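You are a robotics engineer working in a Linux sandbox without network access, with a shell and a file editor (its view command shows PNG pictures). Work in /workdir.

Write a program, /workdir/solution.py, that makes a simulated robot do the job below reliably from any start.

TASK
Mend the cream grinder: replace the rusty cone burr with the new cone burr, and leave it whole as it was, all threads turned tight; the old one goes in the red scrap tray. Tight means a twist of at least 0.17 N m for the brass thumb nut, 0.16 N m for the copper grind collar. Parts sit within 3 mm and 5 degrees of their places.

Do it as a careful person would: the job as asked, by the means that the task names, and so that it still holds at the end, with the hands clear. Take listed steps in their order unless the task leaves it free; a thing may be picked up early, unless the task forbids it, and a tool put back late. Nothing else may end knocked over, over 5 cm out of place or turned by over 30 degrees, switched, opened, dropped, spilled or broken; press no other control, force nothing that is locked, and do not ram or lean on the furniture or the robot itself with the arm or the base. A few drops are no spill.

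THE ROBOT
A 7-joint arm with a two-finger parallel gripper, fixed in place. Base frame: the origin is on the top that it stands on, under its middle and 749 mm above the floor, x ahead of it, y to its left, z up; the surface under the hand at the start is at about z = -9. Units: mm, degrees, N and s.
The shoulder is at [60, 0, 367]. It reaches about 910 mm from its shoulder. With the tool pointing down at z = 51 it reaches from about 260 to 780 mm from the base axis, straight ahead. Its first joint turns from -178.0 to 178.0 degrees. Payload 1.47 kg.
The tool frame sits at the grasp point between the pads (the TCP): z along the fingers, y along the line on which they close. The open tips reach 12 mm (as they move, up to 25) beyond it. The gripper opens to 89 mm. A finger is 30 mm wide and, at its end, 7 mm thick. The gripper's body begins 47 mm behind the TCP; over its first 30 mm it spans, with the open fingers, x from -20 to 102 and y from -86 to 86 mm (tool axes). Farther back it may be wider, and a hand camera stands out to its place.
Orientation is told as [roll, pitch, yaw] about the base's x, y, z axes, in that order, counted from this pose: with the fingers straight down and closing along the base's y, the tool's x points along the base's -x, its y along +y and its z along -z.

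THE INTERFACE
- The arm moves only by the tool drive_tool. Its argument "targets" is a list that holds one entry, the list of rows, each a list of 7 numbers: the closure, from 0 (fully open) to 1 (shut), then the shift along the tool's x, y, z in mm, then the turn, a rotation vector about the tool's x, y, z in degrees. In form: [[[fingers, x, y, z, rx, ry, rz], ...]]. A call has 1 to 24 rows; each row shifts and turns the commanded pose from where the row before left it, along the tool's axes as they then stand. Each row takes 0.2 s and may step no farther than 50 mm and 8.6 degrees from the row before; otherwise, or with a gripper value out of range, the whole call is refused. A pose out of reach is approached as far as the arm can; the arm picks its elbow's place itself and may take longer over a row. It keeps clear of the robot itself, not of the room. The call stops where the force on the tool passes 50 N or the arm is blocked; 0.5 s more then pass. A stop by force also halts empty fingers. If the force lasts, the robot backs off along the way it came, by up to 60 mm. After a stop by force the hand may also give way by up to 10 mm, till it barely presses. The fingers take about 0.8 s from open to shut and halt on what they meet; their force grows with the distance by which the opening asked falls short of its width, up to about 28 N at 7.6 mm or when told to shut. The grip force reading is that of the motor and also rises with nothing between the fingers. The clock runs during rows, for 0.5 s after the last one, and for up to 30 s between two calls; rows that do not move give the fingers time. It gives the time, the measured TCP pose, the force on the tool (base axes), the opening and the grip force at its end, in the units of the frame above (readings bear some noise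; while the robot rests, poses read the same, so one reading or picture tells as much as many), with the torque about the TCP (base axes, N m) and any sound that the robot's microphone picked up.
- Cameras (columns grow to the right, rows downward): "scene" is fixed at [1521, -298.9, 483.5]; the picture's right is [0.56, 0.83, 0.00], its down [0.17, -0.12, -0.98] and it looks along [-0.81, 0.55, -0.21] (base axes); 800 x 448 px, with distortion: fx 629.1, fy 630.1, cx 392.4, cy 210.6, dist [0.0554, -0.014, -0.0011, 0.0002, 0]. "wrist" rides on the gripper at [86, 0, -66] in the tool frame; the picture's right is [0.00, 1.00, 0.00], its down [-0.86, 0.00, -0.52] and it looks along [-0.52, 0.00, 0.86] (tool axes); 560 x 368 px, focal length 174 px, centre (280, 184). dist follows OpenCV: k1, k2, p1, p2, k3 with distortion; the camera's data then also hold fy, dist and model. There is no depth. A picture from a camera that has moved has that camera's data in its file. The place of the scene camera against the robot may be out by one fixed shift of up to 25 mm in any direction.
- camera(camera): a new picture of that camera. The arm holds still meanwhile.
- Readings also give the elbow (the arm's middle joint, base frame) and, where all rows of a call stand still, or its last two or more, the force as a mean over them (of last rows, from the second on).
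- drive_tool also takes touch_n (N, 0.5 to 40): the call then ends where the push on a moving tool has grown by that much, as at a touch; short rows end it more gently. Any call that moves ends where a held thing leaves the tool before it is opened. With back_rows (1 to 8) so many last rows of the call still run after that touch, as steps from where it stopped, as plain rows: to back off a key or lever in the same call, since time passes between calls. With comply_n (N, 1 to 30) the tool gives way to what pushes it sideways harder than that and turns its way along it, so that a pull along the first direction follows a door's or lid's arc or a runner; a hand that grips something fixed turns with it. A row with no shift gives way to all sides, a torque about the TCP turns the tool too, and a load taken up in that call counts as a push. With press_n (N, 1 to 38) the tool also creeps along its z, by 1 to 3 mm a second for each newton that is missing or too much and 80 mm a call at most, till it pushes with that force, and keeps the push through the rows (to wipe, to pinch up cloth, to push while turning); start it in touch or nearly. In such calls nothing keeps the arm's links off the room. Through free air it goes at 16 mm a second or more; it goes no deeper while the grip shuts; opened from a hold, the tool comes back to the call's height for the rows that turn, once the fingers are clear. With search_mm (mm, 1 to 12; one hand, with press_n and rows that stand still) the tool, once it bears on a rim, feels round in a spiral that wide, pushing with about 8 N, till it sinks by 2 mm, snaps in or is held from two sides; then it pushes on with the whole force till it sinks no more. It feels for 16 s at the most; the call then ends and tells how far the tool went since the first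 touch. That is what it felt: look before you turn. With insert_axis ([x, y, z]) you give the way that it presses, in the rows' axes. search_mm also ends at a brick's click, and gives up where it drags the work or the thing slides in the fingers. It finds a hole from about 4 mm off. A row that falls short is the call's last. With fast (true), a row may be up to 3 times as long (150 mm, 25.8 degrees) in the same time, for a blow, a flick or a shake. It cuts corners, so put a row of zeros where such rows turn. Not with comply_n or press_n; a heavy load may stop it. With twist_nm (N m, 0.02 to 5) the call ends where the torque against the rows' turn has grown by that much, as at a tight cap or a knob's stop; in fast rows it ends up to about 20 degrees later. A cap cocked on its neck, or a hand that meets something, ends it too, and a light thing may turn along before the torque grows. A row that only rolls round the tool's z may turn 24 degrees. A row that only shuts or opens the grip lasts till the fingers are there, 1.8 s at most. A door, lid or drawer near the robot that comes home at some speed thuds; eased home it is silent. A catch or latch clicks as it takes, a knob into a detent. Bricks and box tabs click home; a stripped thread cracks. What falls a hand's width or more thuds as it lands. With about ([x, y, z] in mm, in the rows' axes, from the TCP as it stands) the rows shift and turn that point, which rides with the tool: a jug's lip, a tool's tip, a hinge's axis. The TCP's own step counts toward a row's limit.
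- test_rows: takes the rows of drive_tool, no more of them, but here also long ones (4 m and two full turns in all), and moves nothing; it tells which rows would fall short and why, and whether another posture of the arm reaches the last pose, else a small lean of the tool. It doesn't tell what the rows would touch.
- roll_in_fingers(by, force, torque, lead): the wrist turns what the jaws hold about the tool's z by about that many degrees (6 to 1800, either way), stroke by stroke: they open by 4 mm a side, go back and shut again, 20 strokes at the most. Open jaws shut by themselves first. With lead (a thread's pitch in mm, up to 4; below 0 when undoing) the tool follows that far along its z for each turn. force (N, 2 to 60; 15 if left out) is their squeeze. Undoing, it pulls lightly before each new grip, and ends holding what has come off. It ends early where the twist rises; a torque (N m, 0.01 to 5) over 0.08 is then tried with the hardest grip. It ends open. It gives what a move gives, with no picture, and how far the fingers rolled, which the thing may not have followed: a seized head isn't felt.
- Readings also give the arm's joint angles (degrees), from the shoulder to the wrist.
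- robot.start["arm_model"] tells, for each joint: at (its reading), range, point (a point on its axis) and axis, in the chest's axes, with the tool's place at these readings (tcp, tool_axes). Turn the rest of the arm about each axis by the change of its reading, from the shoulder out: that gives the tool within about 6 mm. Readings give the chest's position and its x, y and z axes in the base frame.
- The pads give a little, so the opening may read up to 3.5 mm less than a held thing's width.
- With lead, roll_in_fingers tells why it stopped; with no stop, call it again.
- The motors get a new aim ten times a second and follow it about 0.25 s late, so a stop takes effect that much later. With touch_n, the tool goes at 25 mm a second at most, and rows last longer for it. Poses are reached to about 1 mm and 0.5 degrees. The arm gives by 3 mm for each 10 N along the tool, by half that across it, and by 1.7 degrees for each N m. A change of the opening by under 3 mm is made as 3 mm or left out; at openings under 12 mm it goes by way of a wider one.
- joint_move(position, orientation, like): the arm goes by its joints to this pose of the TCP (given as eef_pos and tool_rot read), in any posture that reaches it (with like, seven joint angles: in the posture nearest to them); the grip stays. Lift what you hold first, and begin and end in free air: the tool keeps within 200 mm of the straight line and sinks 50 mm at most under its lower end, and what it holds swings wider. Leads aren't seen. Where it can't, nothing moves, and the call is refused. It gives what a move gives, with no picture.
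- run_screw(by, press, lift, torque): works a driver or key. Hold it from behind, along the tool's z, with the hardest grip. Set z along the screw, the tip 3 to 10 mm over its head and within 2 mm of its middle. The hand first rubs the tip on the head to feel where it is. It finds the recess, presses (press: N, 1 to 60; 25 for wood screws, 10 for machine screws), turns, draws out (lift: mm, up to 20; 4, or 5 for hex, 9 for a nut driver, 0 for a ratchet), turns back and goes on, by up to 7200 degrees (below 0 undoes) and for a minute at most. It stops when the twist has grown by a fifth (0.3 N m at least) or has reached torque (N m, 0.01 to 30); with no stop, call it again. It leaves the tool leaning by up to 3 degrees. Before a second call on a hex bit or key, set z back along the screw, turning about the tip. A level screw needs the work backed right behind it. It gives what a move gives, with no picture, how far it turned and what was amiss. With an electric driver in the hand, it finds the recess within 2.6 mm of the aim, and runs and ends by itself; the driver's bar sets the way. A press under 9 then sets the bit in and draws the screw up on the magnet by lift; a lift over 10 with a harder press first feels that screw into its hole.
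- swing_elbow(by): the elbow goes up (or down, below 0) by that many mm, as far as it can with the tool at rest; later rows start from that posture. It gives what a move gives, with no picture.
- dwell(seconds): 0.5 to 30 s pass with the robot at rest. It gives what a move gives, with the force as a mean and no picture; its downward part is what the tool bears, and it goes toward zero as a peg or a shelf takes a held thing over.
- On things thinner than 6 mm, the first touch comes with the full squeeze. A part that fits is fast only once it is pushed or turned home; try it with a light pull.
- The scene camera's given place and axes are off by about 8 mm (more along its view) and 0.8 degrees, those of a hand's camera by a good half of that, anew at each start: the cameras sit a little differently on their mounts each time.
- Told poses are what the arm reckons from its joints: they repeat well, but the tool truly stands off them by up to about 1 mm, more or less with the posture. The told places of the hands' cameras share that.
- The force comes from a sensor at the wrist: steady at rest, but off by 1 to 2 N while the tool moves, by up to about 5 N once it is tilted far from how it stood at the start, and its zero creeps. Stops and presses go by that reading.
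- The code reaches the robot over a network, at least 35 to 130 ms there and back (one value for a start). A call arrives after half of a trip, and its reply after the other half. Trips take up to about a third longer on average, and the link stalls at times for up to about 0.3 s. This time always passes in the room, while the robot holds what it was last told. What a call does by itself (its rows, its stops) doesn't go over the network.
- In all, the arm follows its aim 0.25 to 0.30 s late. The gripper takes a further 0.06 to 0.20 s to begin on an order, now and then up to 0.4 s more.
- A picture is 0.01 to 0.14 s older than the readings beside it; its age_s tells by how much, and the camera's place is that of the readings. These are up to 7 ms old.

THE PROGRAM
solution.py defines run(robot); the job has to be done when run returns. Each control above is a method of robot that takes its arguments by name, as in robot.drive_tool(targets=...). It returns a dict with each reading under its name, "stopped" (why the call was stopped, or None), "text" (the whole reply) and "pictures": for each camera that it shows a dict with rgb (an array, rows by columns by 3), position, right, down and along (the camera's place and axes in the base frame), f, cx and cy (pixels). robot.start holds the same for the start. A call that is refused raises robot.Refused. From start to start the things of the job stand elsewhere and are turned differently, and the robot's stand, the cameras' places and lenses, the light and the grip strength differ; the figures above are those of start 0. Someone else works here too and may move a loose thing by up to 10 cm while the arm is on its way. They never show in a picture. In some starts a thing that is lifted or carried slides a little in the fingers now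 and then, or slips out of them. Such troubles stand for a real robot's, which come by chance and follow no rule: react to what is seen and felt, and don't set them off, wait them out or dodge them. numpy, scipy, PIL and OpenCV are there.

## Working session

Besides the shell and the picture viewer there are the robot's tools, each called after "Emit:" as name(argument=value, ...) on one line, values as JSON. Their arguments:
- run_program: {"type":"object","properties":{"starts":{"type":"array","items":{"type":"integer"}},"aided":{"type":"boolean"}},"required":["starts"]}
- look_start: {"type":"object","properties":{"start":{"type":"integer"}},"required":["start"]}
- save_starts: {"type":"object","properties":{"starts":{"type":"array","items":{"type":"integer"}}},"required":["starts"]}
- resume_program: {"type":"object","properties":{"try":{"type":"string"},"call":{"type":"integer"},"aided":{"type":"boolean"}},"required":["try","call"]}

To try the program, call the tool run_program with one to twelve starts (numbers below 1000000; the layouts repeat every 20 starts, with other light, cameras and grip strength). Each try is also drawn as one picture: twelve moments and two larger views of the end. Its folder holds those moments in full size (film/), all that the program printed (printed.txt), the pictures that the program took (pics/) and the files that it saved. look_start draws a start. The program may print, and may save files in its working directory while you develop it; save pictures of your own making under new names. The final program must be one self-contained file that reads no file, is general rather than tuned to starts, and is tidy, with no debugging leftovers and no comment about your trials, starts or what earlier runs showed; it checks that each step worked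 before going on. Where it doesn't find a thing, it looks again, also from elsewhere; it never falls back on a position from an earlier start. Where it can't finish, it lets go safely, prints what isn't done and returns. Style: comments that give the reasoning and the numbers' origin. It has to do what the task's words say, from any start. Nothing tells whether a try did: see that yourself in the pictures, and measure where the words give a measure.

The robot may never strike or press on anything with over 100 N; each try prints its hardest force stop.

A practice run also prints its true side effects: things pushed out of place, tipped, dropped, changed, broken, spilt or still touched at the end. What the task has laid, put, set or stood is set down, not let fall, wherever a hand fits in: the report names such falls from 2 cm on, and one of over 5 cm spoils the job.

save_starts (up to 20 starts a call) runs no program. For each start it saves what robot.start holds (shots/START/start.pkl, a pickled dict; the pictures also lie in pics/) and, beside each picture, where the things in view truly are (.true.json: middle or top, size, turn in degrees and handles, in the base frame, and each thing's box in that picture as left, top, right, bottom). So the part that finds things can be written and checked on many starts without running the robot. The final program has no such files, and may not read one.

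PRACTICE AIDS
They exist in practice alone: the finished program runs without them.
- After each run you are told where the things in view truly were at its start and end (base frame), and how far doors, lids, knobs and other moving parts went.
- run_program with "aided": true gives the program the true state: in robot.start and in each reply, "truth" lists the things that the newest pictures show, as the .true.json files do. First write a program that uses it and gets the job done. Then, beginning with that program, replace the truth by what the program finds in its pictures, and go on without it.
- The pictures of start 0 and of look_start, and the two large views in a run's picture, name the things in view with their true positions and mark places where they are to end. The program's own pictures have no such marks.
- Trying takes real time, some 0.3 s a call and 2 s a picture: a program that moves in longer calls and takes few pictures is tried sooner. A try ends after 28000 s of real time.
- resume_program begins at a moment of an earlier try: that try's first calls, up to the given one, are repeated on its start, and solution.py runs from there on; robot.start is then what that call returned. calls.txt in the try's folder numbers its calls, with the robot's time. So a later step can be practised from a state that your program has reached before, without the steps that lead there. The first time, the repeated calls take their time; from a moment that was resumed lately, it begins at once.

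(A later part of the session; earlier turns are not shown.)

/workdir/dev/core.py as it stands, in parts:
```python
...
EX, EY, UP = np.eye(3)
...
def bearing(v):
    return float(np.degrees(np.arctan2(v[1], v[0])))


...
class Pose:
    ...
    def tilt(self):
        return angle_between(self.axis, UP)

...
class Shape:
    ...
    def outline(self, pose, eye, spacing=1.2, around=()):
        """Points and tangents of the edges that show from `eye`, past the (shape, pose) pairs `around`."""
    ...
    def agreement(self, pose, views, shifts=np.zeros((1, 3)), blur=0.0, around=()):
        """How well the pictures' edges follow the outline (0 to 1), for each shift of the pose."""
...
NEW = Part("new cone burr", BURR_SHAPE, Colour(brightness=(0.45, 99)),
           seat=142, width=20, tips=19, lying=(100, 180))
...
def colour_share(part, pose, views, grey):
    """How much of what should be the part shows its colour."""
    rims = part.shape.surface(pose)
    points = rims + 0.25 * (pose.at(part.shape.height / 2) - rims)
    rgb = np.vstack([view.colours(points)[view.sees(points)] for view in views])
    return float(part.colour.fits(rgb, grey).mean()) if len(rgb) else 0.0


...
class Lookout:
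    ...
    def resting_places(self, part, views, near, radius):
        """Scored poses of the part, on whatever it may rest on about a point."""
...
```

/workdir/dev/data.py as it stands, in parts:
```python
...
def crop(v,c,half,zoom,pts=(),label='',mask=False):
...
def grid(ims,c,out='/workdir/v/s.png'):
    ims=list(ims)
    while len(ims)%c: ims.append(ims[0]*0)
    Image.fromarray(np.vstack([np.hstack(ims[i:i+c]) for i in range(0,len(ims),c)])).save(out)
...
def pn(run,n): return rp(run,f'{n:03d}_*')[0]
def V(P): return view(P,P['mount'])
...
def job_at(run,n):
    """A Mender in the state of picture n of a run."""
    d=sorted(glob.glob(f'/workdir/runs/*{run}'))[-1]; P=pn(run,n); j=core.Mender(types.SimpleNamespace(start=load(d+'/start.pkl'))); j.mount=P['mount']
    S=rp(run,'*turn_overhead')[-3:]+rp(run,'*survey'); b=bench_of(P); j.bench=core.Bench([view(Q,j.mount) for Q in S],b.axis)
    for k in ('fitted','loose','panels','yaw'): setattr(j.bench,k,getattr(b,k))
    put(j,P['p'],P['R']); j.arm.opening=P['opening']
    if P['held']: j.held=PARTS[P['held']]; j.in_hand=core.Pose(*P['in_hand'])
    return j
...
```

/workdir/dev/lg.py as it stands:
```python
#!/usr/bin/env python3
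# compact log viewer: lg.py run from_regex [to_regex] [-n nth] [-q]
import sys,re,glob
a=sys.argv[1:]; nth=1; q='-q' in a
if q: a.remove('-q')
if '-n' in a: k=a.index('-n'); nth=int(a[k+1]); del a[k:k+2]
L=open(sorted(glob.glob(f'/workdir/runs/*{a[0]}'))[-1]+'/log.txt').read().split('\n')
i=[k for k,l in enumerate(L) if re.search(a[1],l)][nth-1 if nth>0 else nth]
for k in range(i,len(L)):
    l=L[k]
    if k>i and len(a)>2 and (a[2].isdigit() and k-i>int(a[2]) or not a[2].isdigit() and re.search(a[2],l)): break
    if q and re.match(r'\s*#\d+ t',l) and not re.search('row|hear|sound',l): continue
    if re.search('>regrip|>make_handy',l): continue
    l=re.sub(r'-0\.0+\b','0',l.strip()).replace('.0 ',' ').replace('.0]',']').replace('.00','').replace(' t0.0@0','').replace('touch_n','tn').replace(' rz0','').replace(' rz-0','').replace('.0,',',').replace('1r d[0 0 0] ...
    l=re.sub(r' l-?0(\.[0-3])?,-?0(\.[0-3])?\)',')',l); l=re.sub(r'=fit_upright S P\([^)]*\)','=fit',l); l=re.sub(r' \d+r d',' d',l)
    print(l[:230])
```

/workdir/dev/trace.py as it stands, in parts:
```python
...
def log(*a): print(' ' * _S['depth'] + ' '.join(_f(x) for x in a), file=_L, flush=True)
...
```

```bash
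cd /workdir; dev/lg.py 014_start4 '^>fit hopper' '^>fit bellows' | grep -v 'pic\|^>\|=fit_up'; dev/lg.py 014_start4 '^>fit new' 6;  ls runs/014_start4 | grep -v pkl; cd dev; python -c "
from data import *
ims=[pn('014_start4',n)['rgb'] for n in (61,62,63,64)]
grid(ims,2)"
```

```text
#356 t739 d[-10.3 176.9 153.2] rz38 | [570.5 48.6 65.3] H(5.8) F [0.5 0.1 0.2] T0 o83.2
#358 t741 d[-0.2 -0.2 22.9] tn=6 | [570.5 48.8 42.4] H(5.8) F [0.4 -0.1 0.4] T0 o83.2
#359 t742 d[-0.7 -0.1 5] tn=5 | [569.3 48.8 38.4] H(5.8) F [0.6 -0.2 0.4] T0 o83.2
#360 t744 | [569.4 48.7 38.6] H(5.8) F [0.6 -0.2 0.6] T0 o57.6
=shut_on P([0.4 0 44.8] t179.9@0) None
#361 t745 d[0 0 -25] | [569.5 49.1 63.2] H(5.8) F [0.6 0 -0.4] T0 o57.6  true[570, 50, 41] tilt0
#362 t748 d[-87.9 -162.2 -185.7] rz-20 | [446.7 185.4 248] H(25.8) F [0.5 0 -0.5] T0 o57.6  true[446, 186, 226] tilt0
=sight_held P([0.3 0.1 44.6] t179.6@-0) 0.62
=sight_grinder True [495.6 208.8 -6.4] 322
#364 t749 d[53.8 0.1 0] | [495.7 208.9 248.7] H(25.8) F [0.3 -0.1 -0.4] T0 o57.6  true[495, 210, 226] tilt0
#365 t751 d[0 0 20.1] tn=4 | [495.8 208.4 228.5] H(25.7) F [0.5 -0.1 -0.3] T0 o57.6  true[495, 209, 207] tilt0
#366 t755 d[-0.3 -0.6 30.9] tn=3 | [496 208.6 206.7] H(25.7) F [0 -0.1 0.6] T0 o57.6 row 17: touch true[496, 210, 185] tilt0
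#367 t756 | [496 208.6 206.6] H(25.7) F [0.2 -0.2 0.4] T0 o82.1
#368 t757 d[0 0 -39.9] | [495.1 208.2 246.4] H(25.7) F [0.5 0.1 0.4] T0.01 o82.1
=sight_grinder True [495.9 208.6 -6.4] 322.25
=sits_right True 0.64 [0 -0.4 0.1] 0.38
>fit new
>take_loose new
#204 t421 d[401.1 10.4 23.2] rz-67 | [514.4 223.3 181.4] H(-23.8 l-0.3,0.9) F [-5 1.7 2] T-0.17 o44.5 row 13: the force on the tool passed its limit at 50 N (the readings are from after the stop)
!!take_loose Trouble('the arm was stopped on its way')
>fit new
calls.txt
film
film.png
log.txt
pics
printed.txt
solution.py
```

View /workdir/v/s.png

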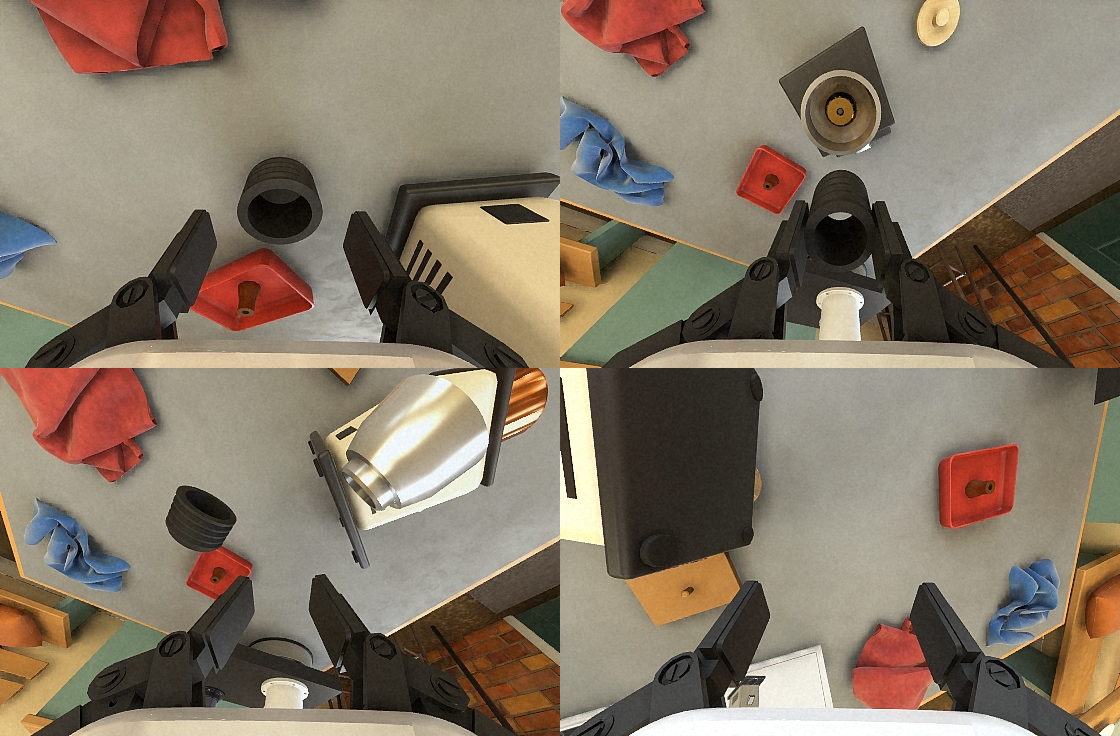

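```bash
cd /workdir; for s in 0 1 2 3; do echo "== $s"; dev/lg.py 014_start$s '^>fit new' '^>fit nut' | grep -v '^>\|=fit_up' | head -32; done
```

```text
== 0
#326 t832 d[-311.8 336.8 -96.9] rz162 | [614.5 230.4 175.8] H(32.7) F [0 0.3 0] T-0.02 o43.9
#327 t834 d[9.4 57.8 120] rz15 | [650.9 183.6 55.9] H(17) F [0 0.1 -0.4] T-0.01 o43.9
#328 pic 93 take_loose
#329 t838 d[-6.2 -11.3 -119.6] rz115 | [653.3 199.2 176.1] H(-97.6) F [0.4 0 -0.2] T-0.01 o88.6
#330 pic 94 find
#331 t842 d[1.4 21.1 0.1] rz-115 | [636.7 179.8 175.8] H(17.6) F [0.4 0.1 -0.1] T-0.01 o88.6
#332 pic 95 find
#333 t846 d[1.5 21.1 0] rz-115 | [661.7 173.1 175.7] H(132.3) F [0.4 0 -0.2] T-0.02 o88.6    q[-15, 49, 44, 84, -37, 61, -95]
#334 pic 96 find
=resting_places new -> ((0.62, P([673.8 127 -9.2] t0.6@110)), (0.28, P([593 310.1 51] t100.9@-88)), (0.26, P([574.6 235.8 7.5] t96.5@72)), (0.26, P([600.3 310.5 53.4] t109.7@-92)) ..20) 8s
#335 t855 d[-58.1 -21.6 99.9] rz6 | [682.6 114.4 75.6] H(126.8) F [0.1 -0.1 -0.4] T-0.01 o88.6
#336 pic 97 examine
#337 t859 d[1.7 -21.1 -0.1] rz115 | [658.6 123.9 76.5] H(11.7) F [0.1 0.2 -0.3] T-0.01 o88.6
#338 pic 98 examine
#339 t863 d[1.4 -21.2 0.2] rz115 | [676.7 142.1 75.8] H(-103.4) F [0.1 -0.1 -0.4] T-0.01 o88.6
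#340 pic 99 examine
=resting_places new -> ((0.57, P([674.5 127.2 -8.8] t0.8@140)), (0.22, P([674.4 135.5 6.1] t100.6@71)), (0.22, P([677.3 135 5.6] t98.6@75)), (0.20, P([673.9 136 7.2] t102.4@60)) ..10)
#341 t868 d[8 9.6 19.2] rz-115 | [673.5 126.5 56.5] H(11.8) F [0.5 0.1 -0.4] T-0.02 o44.3
#342 pic 100 take_loose
#343 t870 d[0.8 -0.2 16.2] tn=6 | [675 127.2 40.9] H(11.7) F [0.6 0.1 -0.3] T-0.01 o44.3
#344 t871 d[-0.1 -0.1 5] tn=5 | [674.9 127.2 35.9] H(11.7) F [0.2 -0.3 -0.2] T-0.01 o44.3
#345 t873 | [674.9 127.2 36] H(11.7) F [0.3 -0.1 -0.2] T-0.02 o20.9
=shut_on P([-0.1 0 44.7] t179.9@0) None
#346 t874 d[0 0 -25] | [674.5 126.6 60.6] H(11.7) F [0.3 0.4 -1.2] T-0.02 o20.9  true[674, 127, 31] tilt0
#347 t877 d[-196.2 -268.9 -182] rz-29 | [391 290.2 242.9] H(41) F [0.5 0 -1.2] T-0.01 o20.9  true[391, 290, 213] tilt0  q[-1, 1, 42, 130, -1, 48, 1]
#348 pic 101 offer
=sight_held P([-1.2 0.1 45] t179.3@0) 0.59
=sight_grinder True [420.4 315 -9.3] 13.08
#349 t878 d[40.5 0.2 0] | [422.6 316.5 242.4] H(40.9) F [0.2 -0.2 -1] T-0.02 o20.9  true[423, 316, 213] tilt0  q[0, 10, 41, 121, -9, 50, 6]
#350 t880 d[0 0 19.9] tn=4 | [422.5 316.4 222.6] H(41) F [0.3 0.3 -0.9] T-0.01 o20.9  true[422, 316, 193] tilt0  q[1, 13, 40, 122, -11, 47, 8]
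#351 t884 d[-0.9 -0.3 38.1] tn=3 | [421.5 316.3 192.1] H(40.9) F [-0.5 -0.2 -1] T-0.01 o20.9 row 21: touch true[421, 316, 162] tilt1
#352 pic 102 insert
== 1
#245 t528 d[416.3 77.7 23.7] rz-64 | [636.4 223.1 60.7] H(21.1) F [0.3 0.2 0.2] T-0.02 o44.0
#246 pic 52 take_loose
#247 t530 d[0.4 -0.7 16.3] tn=6 | [637.1 224.1 44] H(21.1) F [0.1 0.2 0.4] T-0.02 o44.0
#248 t531 d[-0.1 0 5] tn=5 | [637 223.4 39.5] H(21.1) F [0 0.2 0.3] T-0.02 o44.0
#249 t533 | [637 223.7 39.4] H(21.1) F [0 0.3 0.4] T-0.02 o20.8
=shut_on P([0.3 0 44.5] t180.0@180) None
#250 t534 d[0 0 -25.4] | [636.4 224.2 64.9] H(21.1) F [0.1 0.1 -0.9] T-0.02 o20.8  true[637, 224, 35] tilt0
#251 t537 d[-135.8 -242.9 -182.2] rz-26 | [395.8 357 247.2] H(46.8) F [0.1 0.3 -0.7] T-0.01 o20.8  true[396, 357, 218] tilt0
#252 pic 53 offer
=sight_held P([-0.4 0 45.1] t179.4@0) 0.52
=sight_grinder True [422.9 386 -4.8] 14.17
#253 t538 d[40.2 -0.1 0] | [423.7 385.8 246.6] H(46.7) F [-0.1 0.1 -0.6] T-0.02 o20.8  true[424, 386, 217] tilt0
#254 t540 d[0 0 19.6] tn=4 | [424 385.9 227.1] H(46.7) F [0.1 0.3 -0.4] T-0.02 o20.8  true[424, 386, 198] tilt0
#255 t543 d[-0.2 -0.6 38.1] tn=3 | [423.3 385.9 208.7] H(46.7) F [0.1 0.2 -0.5] T-0.01 o20.8 row 14: touch true[423, 386, 179] tilt0
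#256 pic 54 insert
=sight_held P([0.5 0 44] t178.8@0) 0.49
#257 t544 d[0 0 0] press_n=5 | [423.2 385.7 203.2] H(46.7) F [-0.1 0.2 -0.4] T-0.02 o20.8  true[423, 386, 174] tilt0
#258 t548 d[0.3 -0.6 37.2] tn=3 | [423.1 386.1 181.5] H(46.7) F [-0.1 0.2 0.5] T-0.01 o20.8 row 16: touch true[423, 386, 152] tilt0
#259 pic 55 insert
=sight_held P([3.9 0 40.7] t179.2@0) 0.39
#260 t556 d[0 0 0] press_n=7 search_mm=3 | [422.9 385.2 181.2] H(47.1 l0.6,-0.3) F [-0.8 -0.5 6.1] T-0.02 o20.8 row 3: it sank and bears again, or is held from two sides the tool went since the first touch: [-0.4, -0.8, -0.3] true
#261 t557 d[-0.5 0.1 37.2] tn=3 | [422.9 385.2 181.2] H(47.1 l0.6,-0.3) F [0.1 0.4 0.7] T-0.02 o20.8 row 3: touch true[423, 385, 152] tilt0
#262 pic 56 insert
=sight_held P([3.7 0 40.2] t179.3@0) 0.45
#263 t560 d[0.7 -0.2 -61.2] | [422.6 385.3 242.4] H(47.1 l0.6,-0.4) F [0.2 0.2 -1] T-0.02 o20.8  true[423, 385, 213] tilt0
!!insert Trouble('the new cone burr does not go into its place')
#264 t561 d[-39.3 -0.6 -0.5] | [395.7 356.9 241.9] H(46.9) F [0.2 0 -0.6] T-0.01 o20.8  true[396, 357, 213] tilt1
#265 pic 57 offer
=sight_held P([0.3 0.1 43.5] t178.8@0) 0.46
=sight_grinder True [422.9 385.8 -4.8] 14.42
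#266 t562 d[39.5 0 0] | [423.1 385.3 241.6] H(46.9) F [0.1 0.2 -0.5] T-0.03 o20.8  true[423, 385, 213] tilt1
#267 t563 d[0 0 16.5] tn=4 | [422.4 385.9 225.4] H(46.9) F [0.1 0 -0.5] T-0.01 o20.8  true[422, 386, 196] tilt1
== 2
#182 t368 d[-454.1 -123.1 -108.6] rz163 | [372.4 189.5 194.5] H(31.3) F [-0.3 -0.1 -0.3] T0.01 o43.9    q[-47, -31, 79, 146, 43, 49, -32]
#183 t369 d[0 0 120] | [373 189.2 74.4] H(31.4) F [-0.2 0.3 0.2] T0.01 o43.9    q[-82, -33, 123, 144, 63, 31, -45]
#184 pic 31 take_loose
#185 t370 d[0.6 -0.2 16.4] tn=6 | [373.5 190.3 58] H(31.5) F [-0.3 0.4 -0.1] T0.01 o43.9    q[-86, -36, 127, 143, 67, 30, -48]
#186 t372 d[-0.5 0.3 5] tn=5 | [373.7 189.7 52.7] H(31.4) F [0 0.3 -0.1] T0.01 o43.9    q[-87, -37, 128, 142, 69, 30, -49]
#187 t373 | [373.8 189.7 52.7] H(31.4) F [-0.1 0.4 0] T0.01 o19.7    q[-87, -37, 128, 142, 69, 30, -49]
=shut_on P([-0.5 0 44.2] t179.8@0) None
#188 t375 d[0 0 -36.9] | [373.6 189.2 89.9] H(31.4) F [0.1 0 -1.2] T0 o19.7  true[373, 189, 60] tilt0  q[-78, -31, 118, 145, 59, 32, -42]
#189 t377 d[25.9 -210.8 -157.9] rz-31 | [245.1 356.4 248.1] H(62.5) F [0 0.1 -0.8] T0.01 o19.7  true[244, 355, 218] tilt0  q[-16, -28, 75, 136, 34, 56, -26]
#190 pic 32 offer
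=sight_held P([-1.4 0 44.5] t179.1@0) 0.64
=sight_grinder True [263.9 390.9 -3.6] 323.17
#191 t379 d[41.1 0.3 0] | [264.3 392.3 247.3] H(62.5) F [-0.2 0.6 -0.7] T0 o19.7  true[264, 391, 218] tilt0  q[-32, -24, 90, 128, 30, 55, -23]
#192 t380 d[0 0 19.9] tn=4 | [264.9 392.2 227.8] H(62.5) F [0 0 -0.9] T0.01 o19.7  true[264, 391, 198] tilt0  q[-36, -25, 94, 129, 32, 52, -24]
#193 t383 d[-0.2 -0.2 38.1] tn=3 | [264.9 391.7 209.7] H(62.4) F [-0.6 0.1 -0.9] T0 o19.7 row 13: touch true[264, 390, 180] tilt0  q[-39, -25, 99, 130, 34, 50, -25]
#194 pic 33 insert
=sight_held P([-2.2 -0.1 45.3] t178.7@0) 0.46
#195 t385 d[0 0 0] press_n=5 | [264.5 392.2 204.1] H(62.4) F [-0.1 0.1 -1] T0.02 o19.7  true[264, 391, 175] tilt0  q[-40, -26, 100, 130, 35, 49, -25]
#196 t388 d[-0.1 -0.1 37.2] tn=3 | [264.7 391.7 184.2] H(62.4) F [-0.8 0.3 -0.9] T0.02 o19.7 row 14: touch true[264, 390, 155] tilt0  q[-45, -26, 106, 131, 36, 46, -26]
#197 pic 34 insert
=sight_held P([2.2 0 41.4] t180.0@0) 0.48
#198 t394 d[0 0 0] press_n=7 search_mm=3 | [263.9 391.2 182.3] H(62.2 l0.4,-0.5) F [-0.3 -0.6 6] T0.01 o19.7 row 3: it sank and bears again, or is held from two sides the tool went since the first touch: [-0.8, -0.8, -0.1] true[26
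#199 t396 d[-0.4 -0.2 37.2] tn=3 | [263.9 391.2 182.3] H(62.2 l0.4,-0.5) F [0.1 0.3 0] T0.01 o19.7 row 3: touch true[263, 390, 153] tilt0  q[-44, -26, 106, 132, 36, 45, -26]
#200 pic 35 insert
=sight_held P([3.3 -0.2 39.8] t179.9@0) 0.41
#201 t398 d[0.6 0.3 -61] | [264.1 392 243.9] H(62.2 l0.4,-0.5) F [0 0.6 -0.7] T0 o19.7  true[264, 391, 215] tilt0  q[-31, -23, 90, 129, 29, 53, -21]
!!insert Trouble('the new cone burr does not go into its place')
#202 t399 d[-40.6 0.4 -0.1] | [244.8 356.1 243.6] H(62.2) F [0.1 0 -0.9] T0.01 o19.7  true[244, 355, 214] tilt1  q[-15, -25, 75, 137, 30, 54, -23]
#203 pic 36 offer
=sight_held P([0 -0.2 43] t179.3@0) 0.62
=sight_grinder True [264 390.9 -3.6] 323.17
#204 t400 d[39.9 0.6 0] | [264 391 242.7] H(62.2) F [0.1 0.1 -1.1] T0 o19.7  true[263, 389, 214] tilt1  q[-32, -21, 91, 129, 27, 53, -20]
== 3
#181 t362 d[352.2 51.3 11.5] rz-74 | [562 368.5 70.1] H(36.2) F [0.8 0.2 -0.5] T-0.01 o43.9
#182 pic 31 take_loose
#183 t364 d[0.6 -0.2 15.9] tn=6 | [562.7 369.3 54.4] H(36.3) F [0.9 0.1 -0.5] T0 o43.9
#184 t365 d[0.1 -0.6 5] tn=5 | [562 370.1 49.4] H(36.3) F [0.8 0.1 -0.4] T0 o43.9
#185 t367 | [562.1 370.2 49.7] H(36.3) F [0.9 0.2 -0.4] T0 o19.5
=shut_on P([0.1 0 43.9] t180.0@0) None
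#186 t368 d[0 0 -25] | [561.9 370.3 74.3] H(36.3) F [0.8 0.3 -1.1] T0 o19.5  true[561, 369, 45] tilt0
#187 t371 d[-101.8 -183.7 -170] rz-19 | [362.6 431.3 244.4] H(54.9) F [0.9 0.3 -1.3] T0 o19.5  true[362, 430, 215] tilt0
#188 pic 32 offer
=sight_held P([2.9 0 41] t179.8@180) 0.57
=sight_grinder True [385.4 464.5 -6.3] 21.50
#189 t372 d[37.1 -0.2 0] | [384.1 462.2 244.1] H(54.8) F [0.7 0.2 -1.3] T-0.01 o19.5  true[384, 461, 215] tilt0
#190 t374 d[0 0 22.8] tn=4 | [384.6 462.1 221.3] H(54.8) F [0.6 0.1 -1.2] T0 o19.5  true[384, 461, 192] tilt0
#191 t375 d[-0.4 -0.5 38.1] tn=3 | [384.4 462.7 218.4] H(54.8 l0.4,-0.1) F [1.8 1.6 -0.6] T0 o19.5 row 5: touch true[384, 461, 189] tilt1
#192 pic 33 insert
=sight_held P([-0.3 0 43.6] t179.9@-0) 0.40
#193 t377 d[0 0 0] press_n=5 | [384.9 463.4 213.3] H(54.8) F [2.3 2.4 0.3] T0 o19.5  true[385, 462, 184] tilt1
#194 t378 d[-1.5 -0.2 37.2] tn=3 | [384.5 463.4 210.2] H(54.8 l0.4,-0.1) F [3 3.3 -2.4] T0 o19.5 row 4: touch true[384, 463, 181] tilt1
#195 pic 34 insert
=sight_held P([-1.9 -0.1 45.3] t179.8@0) 0.41
#196 t382 d[0 0 0] press_n=7 search_mm=3 | [386.2 466.5 179.5] H(54.9 l-1.9,1.6) F [1.7 1.1 1.2] T-0.01 o19.5 row 3: it sank and bears again, or is held from two sides the tool went since the first touch: [1.2, 2.3, -27.6] true[38
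#197 t384 d[1.6 0.1 37.2] tn=3 | [386.2 466.6 179.5] H(54.9 l-1.9,1.6) F [0.7 -0.1 -0.1] T-0.01 o19.5 row 3: touch true[385, 464, 150] tilt0
#198 pic 35 insert
=sight_held P([1.7 0.1 41.9] t179.5@-180) 0.35
#199 t386 d[-2.8 -0.2 -63.5] | [385.9 465.6 243.2] H(54.9 l-1.9,1.6) F [0.7 0.1 -1.3] T-0.01 o19.5  true[385, 464, 214] tilt0
!!insert Trouble('the new cone burr does not go into its place')
#200 t387 d[-41.7 0.5 2.4] | [362.8 431.2 242.5] H(54.9) F [0.7 -0.1 -1.4] T0 o19.5  true[363, 430, 213] tilt2
#201 pic 36 offer
=sight_held P([2.2 0 41.8] t179.0@-180) 0.54
=sight_grinder True [385.2 464.5 -6.3] 21.50
#202 t388 d[37.8 -0.4 0] | [384.2 463.1 243.1] H(54.9) F [0.7 0.2 -1.1] T0 o19.5  true[384, 462, 214] tilt2
#203 t390 d[0 0 20] tn=4 | [384 462.8 222.4] H(54.9) F [0.7 0 -1.4] T0 o19.5  true[384, 461, 193] tilt2
```

```bash
cd /workdir; cat > dev/t_slides.py <<'E'
import re,glob,numpy as np,sys
for f in sorted(glob.glob(f'/workdir/runs/{sys.argv[1]}_start*/log.txt')):
    prev=None; step=''
    for l in open(f):
        if l.startswith('>'): step=l.strip()
        m=re.search(r'#(\d+) t\d+ .*\| \[(.*?)\] H\((\S+) l(\S+),(\S+)\).* o(\S+) (.*)true\[(.*?)\] tilt(\d+)',l)
        if 'shut_on' in l: prev=None
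        if not m: continue
        p=np.array(m[2].split(),float); t=np.array(m[8].split(','),float); h=np.radians(float(m[3])); d=t-p
        d=np.array([d[0]*np.cos(h)+d[1]*np.sin(h),-d[0]*np.sin(h)+d[1]*np.cos(h),d[2],int(m[9])]); lean=np.hypot(float(m[4]),float(m[5]))
        if prev is not None and lean<3 and plean<3 and (np.hypot(*(d-prev)[:2])>3.2 or abs(d-prev)[2]>1.9 or abs(d-prev)[3]>2): print(f.split('/')[3],step,'#'+m[1],np.round(d-prev,1),'o',m[6],m[7][:50],'touch_n' in l and 'TN' or '')
        prev=d; plean=lean
E
python dev/t_slides.py '01[1-4]'
```

```text
012_start16 >take_off ring #137 [-0.6 -0.6 -2.7  0. ] o 43.2   
012_start16 >fit ring #332 [-0.4 -0.7  2.8  0. ] o 42.9  the tool went since the first touch: [-0.3, 0.6,  
012_start3 >take_off bellows #55 [ 0.1  0.1 -5.   0. ] o 39.6   
012_start3 >take_off nut #195 [-41.9   0.  -27.2   0. ] o 0.0 row 3: the held thing left the tool  
012_start3 >fit collar #369 [ 0.1 -0.3 -7.6  2. ] o 58.1 row 23: touch  TN
012_start3 >fit bellows #439 [ 0.8 -1.  -3.1  0. ] o 39.6   
014_start1 >fit lid #416 [-1.   0.5 -6.   1. ] o 17.5   
014_start3 >fit new #209 [-1.2  0.9  0.6 -3. ] o r is held from two sides the tool went since the fir 
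014_start4 >take_off collar #112 [-1.4  0.7 -4.9  0. ] o 58.0   TN
014_start4 >take_off nut #172 [  -1.8    1.3 -156.6    0. ] o 0.0 row 18: the held thing left the tool heard: thud  
014_start4 >fit bellows #383 [ 1515.4 -3240.5  -701.8     0. ] o 0.0  heard: thud, thud, thud  TN
014_start4 >fit bellows #384 [ 0.1 -0.   7.7  0. ] o 0.0   TN
014_start6 >fit nut #237 [ 0.4 -0.1  0.5  6. ] o 22.0   
014_start6 >fit nut #241 [ 0.7  0.3 -0.2 -7. ] o 22.0   
014_start7 >take_off collar #108 [-109.   -89.3 -104.2    0. ] o 0.0 row 20: the held thing left the tool heard: thud  
014_start7 >fit new #245 [-0.8 -0.2  0.3  3. ] o 20.7   
014_start7 >fit new #248 [ 0.4 -0.5  0.6 -4. ] o r is held from two sides the tool went since the fir 
```

```bash
cd /workdir; dev/lg.py 014_start7 'Refused' 3 | head -3; grep -n -B12 -m1 'Refused' runs/014_start7/log.txt | cut -c1-200; echo; grep -n -B6 -A3 -m1 'stopped on its way' runs/014_start6/log.txt | cut -c1-260; dev/lg.py 014_start8 '^>make_handy' 60 | cut -c1-200
```

```text
!!regrip Refused('row 1 steps farther than a row can; nothing moved')

469-    #285 t602 1r d[0.0 0.0 0.0] rz0 | [575.4 214.0 203.7] H(162.0 l-0.0,0.2) F [-1.1 -0.5 0.2] T0.00 o23.3    
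470-   =shut_on P([-0.5 0.0 28.5] t179.8@-0) None
471-  #286 t608 24r d[0.0 0.0 0.8] rz280 twist_nm=0.08 | [574.7 213.2 202.9] H(-117.9 l0.1,0.3) F [-1.4 -2.6 0.2] T0.03 o22.6  true[574.0, 214.0, 179.0] tilt0 yaw-51 
472-  >regrip nut -140.00 3.09
473-   #287 t610 1r d[0.0 0.0 0.0] rz0 | [575.6 214.0 203.6] H(-117.9 l0.1,0.3) F [-0.9 -0.8 -0.3] T0.00 o35.5    
474-   #288 t613 12r d[0.0 0.0 -0.0] rz-280 | [575.7 214.2 203.3] H(162.3 l0.0,-0.0) F [-0.6 0.0 -0.1] T-0.01 o35.5    
475-    #289 t614 1r d[0.0 0.0 0.0] rz0 | [575.7 214.0 203.2] H(162.2 l0.0,0.1) F [-1.0 -0.4 0.1] T-0.01 o23.7    
476-   =shut_on P([0.2 -0.0 29.8] t180.0@0) None
477-  #290 t617 24r d[0.0 0.0 0.8] rz280 twist_nm=0.08 | [574.8 213.3 203.2] H(88.2 l-0.1,0.0) F [0.1 -1.0 -0.1] T-0.03 o23.7 row 8: twist true[574.0, 214.0, 179.0] tilt0 yaw-125 
478- >tighten nut
479-  >regrip nut -30 0
480-   #291 t618 1r d[0.0 0.0 0.0] rz0 | [574.7 213.3 203.1] H(88.2 l-0.1,0.1) F [-0.5 -0.2 -0.1] T-0.01 o35.5    
481:  !!regrip Refused('row 1 steps farther than a row can; nothing moved')

41-   #27 pic 12 examine
42-   #28 t81 16r d[1.3 20.8 -0.0] rz-115 | [256.0 113.5 86.1] H(148.6 l-6.5,10.0) F [0.0 -0.8 -0.1] T-0.01 o88.8    
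43-   #29 pic 13 examine
44-   =resting_places new -> ((0.54, P([230.0 112.6 4.0] t2.1@26)), (0.18, P([221.9 128.4 -1.1] t27.5@-62)), (0.17, P([234.9 128.2 1.0] t29.0@-118)), (0.16, P([238.1 124.8 0.7] t25.8@-134)) ..20) 4s
45- >shift new
46-  #30 t90 17r d[1.0 -17.6 5.7] rz124 | [237.2 114.3 84.7] H(47.3 l-3.9,7.1) F [-0.4 -0.8 -0.3] T-0.01 o37.6 row 15: the arm was blocked (arm near the robot's body)   q[-10, -5, 47, 173, 15, 18, -25]
47: !!shift Trouble('the arm was stopped on its way')
48->make_handy new
49- >find new
50-  #31 t94 14r d[2.2 20.6 -91.9] rz-101 | [274.7 125.4 171.0] H(148.6 l-6.7,10.0) F [0.1 -0.6 -0.1] T-0.03 o88.4    
>find new
#18 t36 d[-142.2 130.2 115] rz10 | [770.9 -117.6 184.5] H(106.6) F [0 0 0.4] T0 o88.8
#19 pic 8 find
#20 t40 d[1.5 -21.2 0.3] rz115 | [751.5 -101.7 183.5] H(-8.3) F [0 0.4 -0.1] T0.01 o88.8
#21 pic 9 find
#22 t44 d[1.1 -21.2 0] rz115 | [774.9 -90.3 183.8] H(-123.4) F [0 0 -0.3] T0.01 o88.8
#23 pic 10 find
=resting_places new -> ((0.32, P([882.6 -46.4 33.6] t102.5@-128)), (0.31, P([863.4 -71.9 26] t63.5@47)), (0.30, P([894.6 -30.4 59.8] t99.9@-123)), (0.29, P([885.5 -50.1 34.5] t101.7@-141)) ..20) 27s
>examine new [873.6 -58 30.3]
#24 t73 d[-67.1 -13.8 38.9] rz-4 | [828 -39.9 151.5] H(-118.8 l-1.5,-24.0) F [0.3 0.1 -0.2] T0 o88.8
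#25 pic 11 examine
#26 t78 d[-12.8 10.9 -0.1] rz-115 | [807.1 -53 142.2] H(-4 l-1.6,-23.8) F [0 0 -0.1] T0.01 o88.8
#27 pic 12 examine
#28 t82 d[15.4 11 -0.3] rz-115 | [825.5 -68.2 151.7] H(110.9 l-1.6,-23.9) F [0.2 0.1 -0.2] T0 o88.8
#29 pic 13 examine
=resting_places new -> ((0.28, P([873.7 -62.5 80.9] t101.1@64)), (0.26, P([853.9 -68 12.4] t100.7@63)), (0.23, P([870.9 -46 29.8] t90.8@-55)), (0.22, P([889 -50.3 31.1] t99.6@-146)) ..20) 5s
>examine new [886.5 -42.8 57.2]
#30 t89 d[4.5 26.4 -19.6] rz-1 | [838.8 -53.3 179.5] H(111.9 l-1.2,-24.0) F [0.1 0.1 -0.2] T-0.01 o88.8
#31 pic 14 examine
#32 t93 d[-13.1 -10.7 0.3] rz115 | [819.9 -39.2 169.5] H(-2.9 l-1.2,-24.0) F [0.1 -0.3 0.1] T0.02 o88.8
#33 pic 15 examine
#34 t98 d[15.5 -10.9 -0.1] rz115 | [840.2 -26.7 178.1] H(-117.7 l-1.2,-24.0) F [0 0 -0.4] T0 o88.8
#35 pic 16 examine
=resting_places new -> ((0.23, P([870.5 -68.3 30] t96.1@57)), (0.22, P([870.5 -63.1 73.4] t96.0@54)), (0.21, P([897.3 -22.4 90.8] t92.6@-34)), (0.21, P([874.3 -24.7 52.4] t94.9@-105)) ..20) 6s
>examine new [808.5 -65.1 10.2]
#36 t105 d[51.4 48.1 48.8] rz2 | [795.4 -50.3 109.3] H(-120.2 l-1,-11.9) F [0.2 0.3 -0.2] T0 o88.8
#37 pic 17 examine
#38 t110 d[-6.7 15.7 0] rz-115 | [773.9 -61.9 105.4] H(-5 l-1.1,-12.1) F [0.2 0.1 0] T0 o88.8
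#39 pic 18 examine
#40 t114 d[9.3 15.5 0.1] rz-115 | [792.6 -77.5 109] H(110.1 l-1,-12.0) F [0 -0.1 -0.4] T0 o88.8
#41 pic 19 examine
=resting_places new -> ((0.26, P([820.4 -53.8 12.5] t90.6@-115)), (0.24, P([820.2 -97.2 13.3] t100.9@47)), (0.22, P([773.7 -52.3 23] t100.1@48)), (0.21, P([797.9 -57.8 12.6] t94.7@147)) ..20) 4s
#42 t121 d[-62.5 91.3 -3.6] rz1 | [891.6 -105.1 151.8] H(109 l-3.7,-35.6) F [0.1 0.1 -0.6] T0 o88.8
#43 pic 20 find
#44 t125 d[1.6 -20.9 -60] rz115 | [840.8 -86.4 187.7] H(-6.1 l-3.6,-35.9) F [0.3 0 -0.4] T0 o88.8
#45 pic 21 find
#46 t129 d[1.3 -21.3 30] rz115 | [877.8 -76.2 176.7] H(-121.3 l-4.3,-35.6) F [0.1 0 -0.3] T0 o88.8
#47 pic 22 find
=resting_places new -> ((0.36, P([1049.4 -139.8 19.5] t67.0@-68)), (0.36, P([1119.7 -85.5 179.5] t102.6@-87)), (0.35, P([1139.2 -79.5 176.7] t105.4@-79)), (0.35, P([1052.8 -140.6 14.7] t67.3@-69)) ..2
>examine new [1054.5 -152.6 25.3]
>examine new [1120.5 -100.1 176.3]
>examine new [1141.8 -93.8 172.7]
>examine new [1095.8 -179.2 17.7]
#48 t162 d[-110.5 160.3 -101.1] rz-10 | [741.1 94.4 200] H(-108.2 l4.4,-35.9) F [0 0.1 -0.4] T-0.01 o88.8
#49 pic 23 find
#50 t167 d[39.4 -51 -0.6] rz-115 | [816.1 88.6 236.4] H(6.6 l1.5,-12.1) F [0.1 0.3 0.1] T-0.01 o88.8
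#51 pic 24 find
#52 t173 d[-4.5 -43.1 26.7] rz-135 | [765.7 72.6 179] H(141.7 l4.3,-35.9) F [-0.2 0.1 -0.3] T-0.02 o88.8
#53 pic 25 find
=resting_places new -> ((0.41, P([801.6 -69.9 25.7] t115.9@65)), (0.31, P([753.6 -46 24.9] t91.5@-41)), (0.28, P([1024.4 226.3 6.8] t30.5@50)), (0.27, P([1005.8 -41.8 171.5] t98.5@82)) ..20) 38s
>examine new [764.9 -55.8 24.5]
#54 t206 d[-133.4 -48.6 81.5] rz31 | [768.6 -70.1 93.4] H(110.4) F [-0.1 0.4 -0.5] T0 o88.8
#55 pic 26 examine
#56 t211 d[22.1 -25.2 -1.1] rz115 | [751 -54.6 95.3] H(-4.6) F [0 0.1 -0.1] T0 o88.8
#57 pic 27 examine
#58 t216 d[-21.9 -27.8 0.3] rz115 | [772.4 -42.7 94.3] H(-119.6) F [0 -0.1 0.1] T0 o88.8
#59 pic 28 examine
=resting_places new -> ((0.26, P([753.3 -74.1 26] t99.7@51)), (0.26, P([748.2 -72.1 14.7] t101.5@53)), (0.25, P([799.1 -58 12.3] t93.5@147)), (0.24, P([750.9 -51 14.3] t100.9@-39)) ..20) 4s
>examine new [1029.3 232.1 19.7]
>examine new [1007.9 -27.1 169.3]
```

```bash
cd /workdir/dev; grep -n '=survey' ../runs/014_start8/log.txt; python -c "
from data import *
P=pn('014_start8',8); print({k:(v['centre'],v['tilt']) for k,v in P['truth'].items()})
t=P['truth']['new cone burr']['centre']
ims=[crop(V(pn('014_start8',n)),t,45,4) for n in (8,9,10,26,27,28)]
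grid(ims,3)"
```

```text
27:=survey [-2.0 -0.6 4.4 -0.1 0.3 0.1] [596.3 -30.9 -1.4] 314.17 (tray, [435.0 143.1 -1.4], 145.00) (card, [766.3 -102.9 -1.4], 137.50) (leaflet, [958.3 -118.9 -1.4], 334.17)Traceback (most recent call last):
  File "<string>", line 3, in <module>
    P=pn('014_start8',8); print({k:(v['centre'],v['tilt']) for k,v in P['truth'].items()})
                                                ~^^^^^^^^
KeyError: 'tilt'
```

View /workdir/v/s.png

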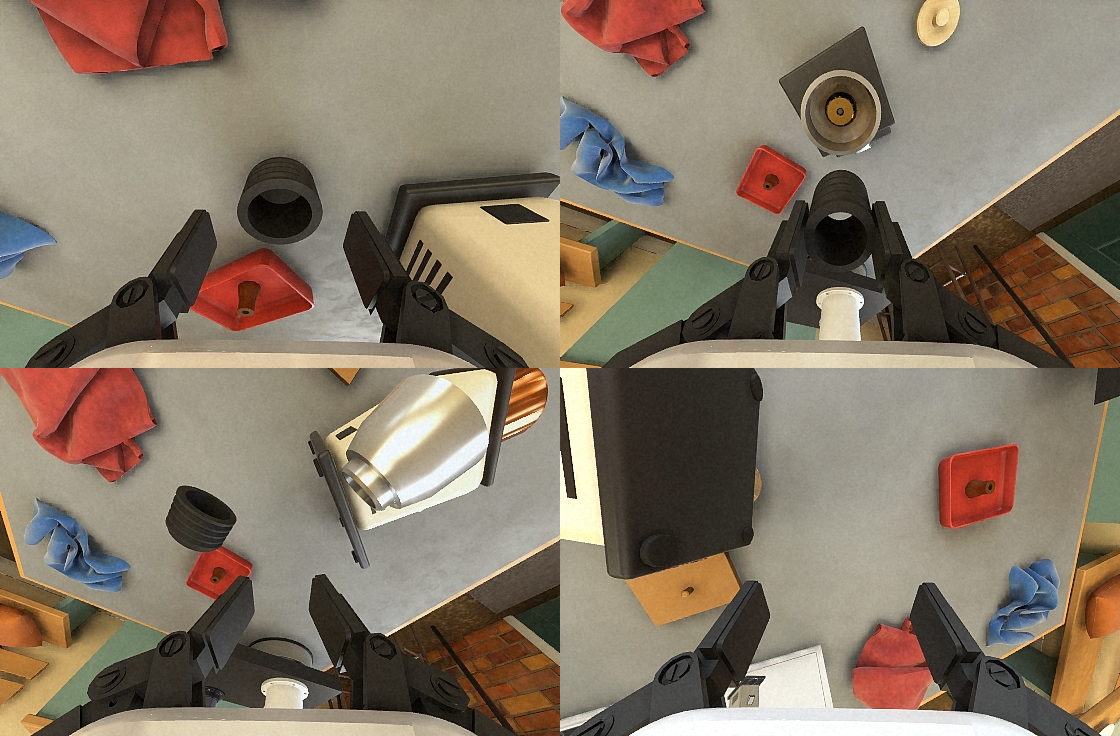

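```bash
cd /workdir/dev; python -c "
from data import *
P=pn('014_start8',8); print(P['truth']['new cone burr'])
t=P['truth']['new cone burr']['centre']
ims=[crop(V(pn('014_start8',n)),t,45,4) for n in (8,9,10,26,27,28)]
grid(ims,3)"
```

```text
{'name': 'new cone burr', 'centre': [806.0, -161.0, 19.0], 'size': [31.0, 31.0, 30.0], 'yaw': -106.0, 'tilt': 31, 'foot_top_z': [-5.0, 43.0]}
```

View /workdir/v/s.png

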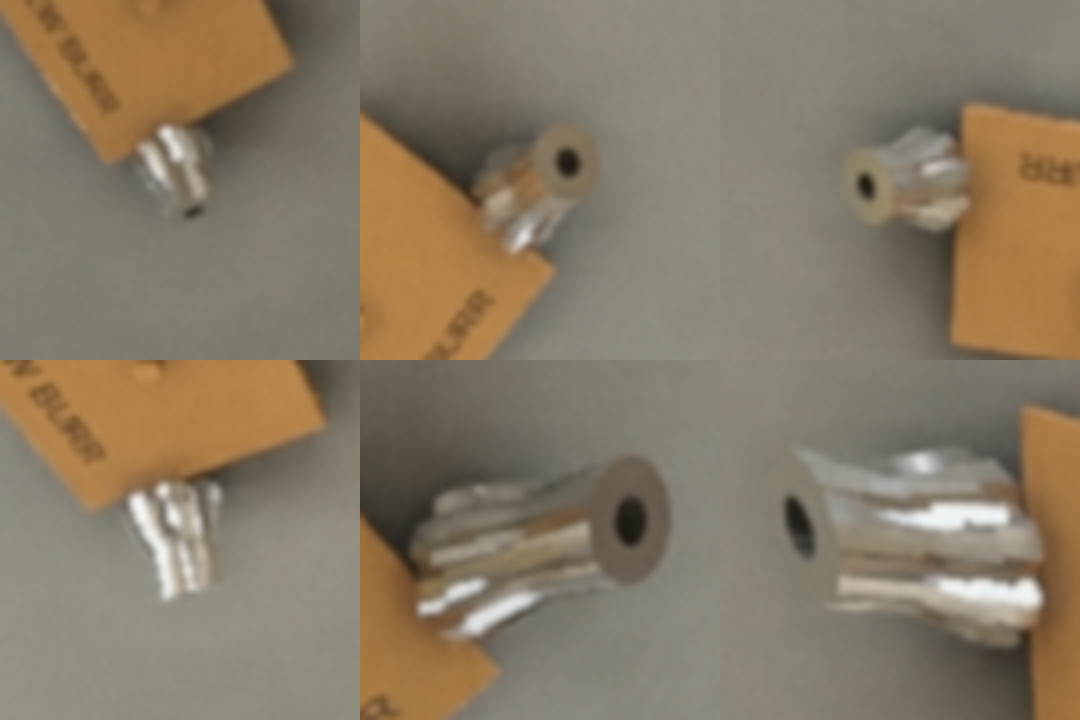

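```bash
cd /workdir/dev; cat > t_8.py <<'E'
from data import *
from core import *
import time
run='014_start8'
j=job_at(run,8); b=j.bench
for ns in ((8,9,10),(26,27,28)):
    vs=[V(pn(run,n)) for n in ns]
    near=np.array([806,-161,0.])
    t=time.time(); r=j.resting_places(NEW,vs,near,24); print(time.time()-t)
    for s,p in r[:5]: print(round(s,2),p.foot,round(p.tilt),round(bearing(p.axis)),[round(NEW.shape.agreement(p,[v])[0],2) for v in vs],colour_share(NEW,p,vs,b.grey))
    if ns[0]==8: best=r[0][1]; ims=[]
    ims+=[crop(v,near+19*UP,45,4,[NEW.shape.outline(r[0][1],v.eye)[0]]) for v in vs]
grid(ims,3)
E
python t_8.py; grep -n '=resting_places\|!!\|>shift\|=shut' ../runs/014_start8/log.txt | cut -c1-150 | sed -n '8,60p'
```

```text
3.2816011905670166
0.24 [ 806.91 -153.15   15.55] 102 50 [np.float64(0.31), np.float64(0.19), np.float64(0.23)] 0.9475308656692505
0.21 [ 831.69 -154.26   15.6 ] 112 133 [np.float64(0.37), np.float64(0.14), np.float64(0.13)] 0.8703703880310059
0.2 [ 809.64 -133.63   12.5 ] 92 -57 [np.float64(0.13), np.float64(0.34), np.float64(0.14)] 0.8240740895271301
0.2 [ 834.89 -150.71   15.22] 107 143 [np.float64(0.3), np.float64(0.15), np.float64(0.14)] 0.8796296119689941
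0.19 [ 803.19 -148.33   13.96] 101 36 [np.float64(0.25), np.float64(0.15), np.float64(0.16)] 0.959876537322998
3.325845241546631
0.17 [ 830.2  -153.95   15.1 ] 104 132 [np.float64(-0.03), np.float64(0.38), np.float64(0.18)] 0.8580247163772583
0.17 [ 802.5  -154.7    15.02] 99 -123 [np.float64(0.16), np.float64(0.14), np.float64(0.21)] 1.0
0.17 [ 809.65 -152.62   16.35] 103 56 [np.float64(0.07), np.float64(0.15), np.float64(0.28)] 0.9691358208656311
0.17 [ 778.41 -187.69   15.89] 102 54 [np.float64(0.21), np.float64(0.12), np.float64(0.15)] 1.0
0.15 [ 809.13 -152.36   14.  ] 102 39 [np.float64(0.22), np.float64(0.08), np.float64(0.18)] 0.9722222089767456
95:   =resting_places new -> ((0.27, P([1005.9 -23.3 187.4] t100.9@134)), (0.25, P([1014.9 -44.0 177.1] t97.3@61)), (0.20, P([1005.3 -26.8 190.8] t103
103:   =resting_places new -> ((0.27, P([964.7 -17.7 176.6] t105.0@76)), (0.24, P([1012.9 -6.0 257.6] t101.1@126)), (0.22, P([958.4 -15.6 176.6] t99.2
110:  =resting_places new -> ((0.32, P([798.0 -57.9 11.1] t93.8@147)), (0.31, P([795.9 -56.1 12.2] t96.9@148)), (0.31, P([517.2 -59.2 11.3] t90.4@156)
118:   =resting_places new -> ((0.25, P([795.7 -56.1 13.1] t96.8@145)), (0.24, P([751.2 -50.1 12.6] t95.9@-41)), (0.22, P([771.6 -74.1 9.7] t69.0@137)
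126:   =resting_places new -> ((0.23, P([500.3 -73.4 11.2] t94.5@40)), (0.22, P([495.8 -50.1 14.4] t100.1@-45)), (0.20, P([495.9 -68.0 13.0] t95.0@53)
134:   =resting_places new -> ((0.18, P([816.1 2.5 14.2] t102.3@169)), (0.17, P([826.2 22.9 14.7] t105.2@151)), (0.17, P([826.3 23.1 14.9] t105.5@155)
141:  =resting_places new -> ((0.29, P([690.6 -40.3 12.0] t91.9@123)), (0.28, P([679.6 -47.1 25.1] t91.2@122)), (0.28, P([557.7 -129.8 13.7] t97.3@35)
151:   =resting_places new -> ((0.18, P([662.7 -29.1 11.5] t93.7@-2)), (0.18, P([669.9 -40.4 12.5] t98.5@-46)), (0.17, P([649.8 -40.7 13.6] t103.6@36)
159:   =resting_places new -> ((0.33, P([551.6 -122.7 23.8] t94.5@44)), (0.33, P([592.4 -96.5 141.0] t0.8@148)), (0.32, P([551.8 -122.8 24.0] t94.6@45
160: >shift new
168:  !!shut_on Trouble('the fingers missed the new cone burr')
177:  =resting_places new -> ((0.32, P([519.3 -68.2 10.8] t65.0@151)), (0.32, P([558.6 -129.9 11.3] t93.0@34)), (0.31, P([519.8 -68.1 11.9] t64.8@153)
185:   =resting_places new -> ((0.24, P([501.2 -74.4 10.6] t93.1@40)), (0.24, P([495.4 -50.1 14.3] t102.9@-46)), (0.21, P([496.3 -68.0 11.5] t93.9@54)
193:   =resting_places new -> ((0.28, P([557.0 -133.2 10.9] t94.7@39)), (0.24, P([594.2 -94.2 11.7] t98.1@-124)), (0.24, P([571.5 -91.7 10.5] t62.7@-3
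202:   =resting_places new -> ((0.18, P([664.8 -10.6 13.2] t99.4@44)), (0.17, P([669.8 -15.8 13.5] t98.8@43)), (0.16, P([660.2 -15.9 11.4] t90.1@19)),
211:   =resting_places new -> ((0.34, P([558.1 -132.6 12.4] t97.7@39)), (0.31, P([595.0 -96.3 12.2] t95.0@-131)), (0.27, P([592.1 -112.4 28.0] t100.1@
212: >shift new
213: !!shift OutOfReach('the new cone burr cannot be reached')
222:  =resting_places new -> ((0.35, P([595.6 -112.9 24.4] t92.4@137)), (0.31, P([557.9 -129.8 10.9] t92.1@34)), (0.25, P([595.1 -117.0 27.7] t102.4@1
231:   =resting_places new -> ((0.33, P([558.0 -132.1 13.7] t96.8@40)), (0.27, P([591.8 -112.4 28.2] t100.1@133)), (0.27, P([594.5 -96.1 12.4] t94.8@-
232: >shift new
233: !!shift OutOfReach('the new cone burr cannot be reached')
242:  =resting_places new -> ((0.33, P([595.7 -112.9 24.9] t92.9@138)), (0.31, P([558.2 -130.1 11.3] t93.1@35)), (0.30, P([593.8 -94.0 11.6] t95.4@-12
251:   =resting_places new -> ((0.31, P([558.7 -132.3 13.0] t96.1@40)), (0.30, P([550.0 -120.1 27.2] t96.5@44)), (0.30, P([594.1 -95.6 11.8] t94.0@-12
259:   =resting_places new -> ((0.35, P([551.2 -122.5 23.4] t94.6@44)), (0.31, P([550.1 -121.2 25.0] t94.6@44)), (0.28, P([594.4 -93.8 11.3] t97.5@-12
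260: >shift new
267:  !!shut_on Trouble('the fingers missed the new cone burr')
```

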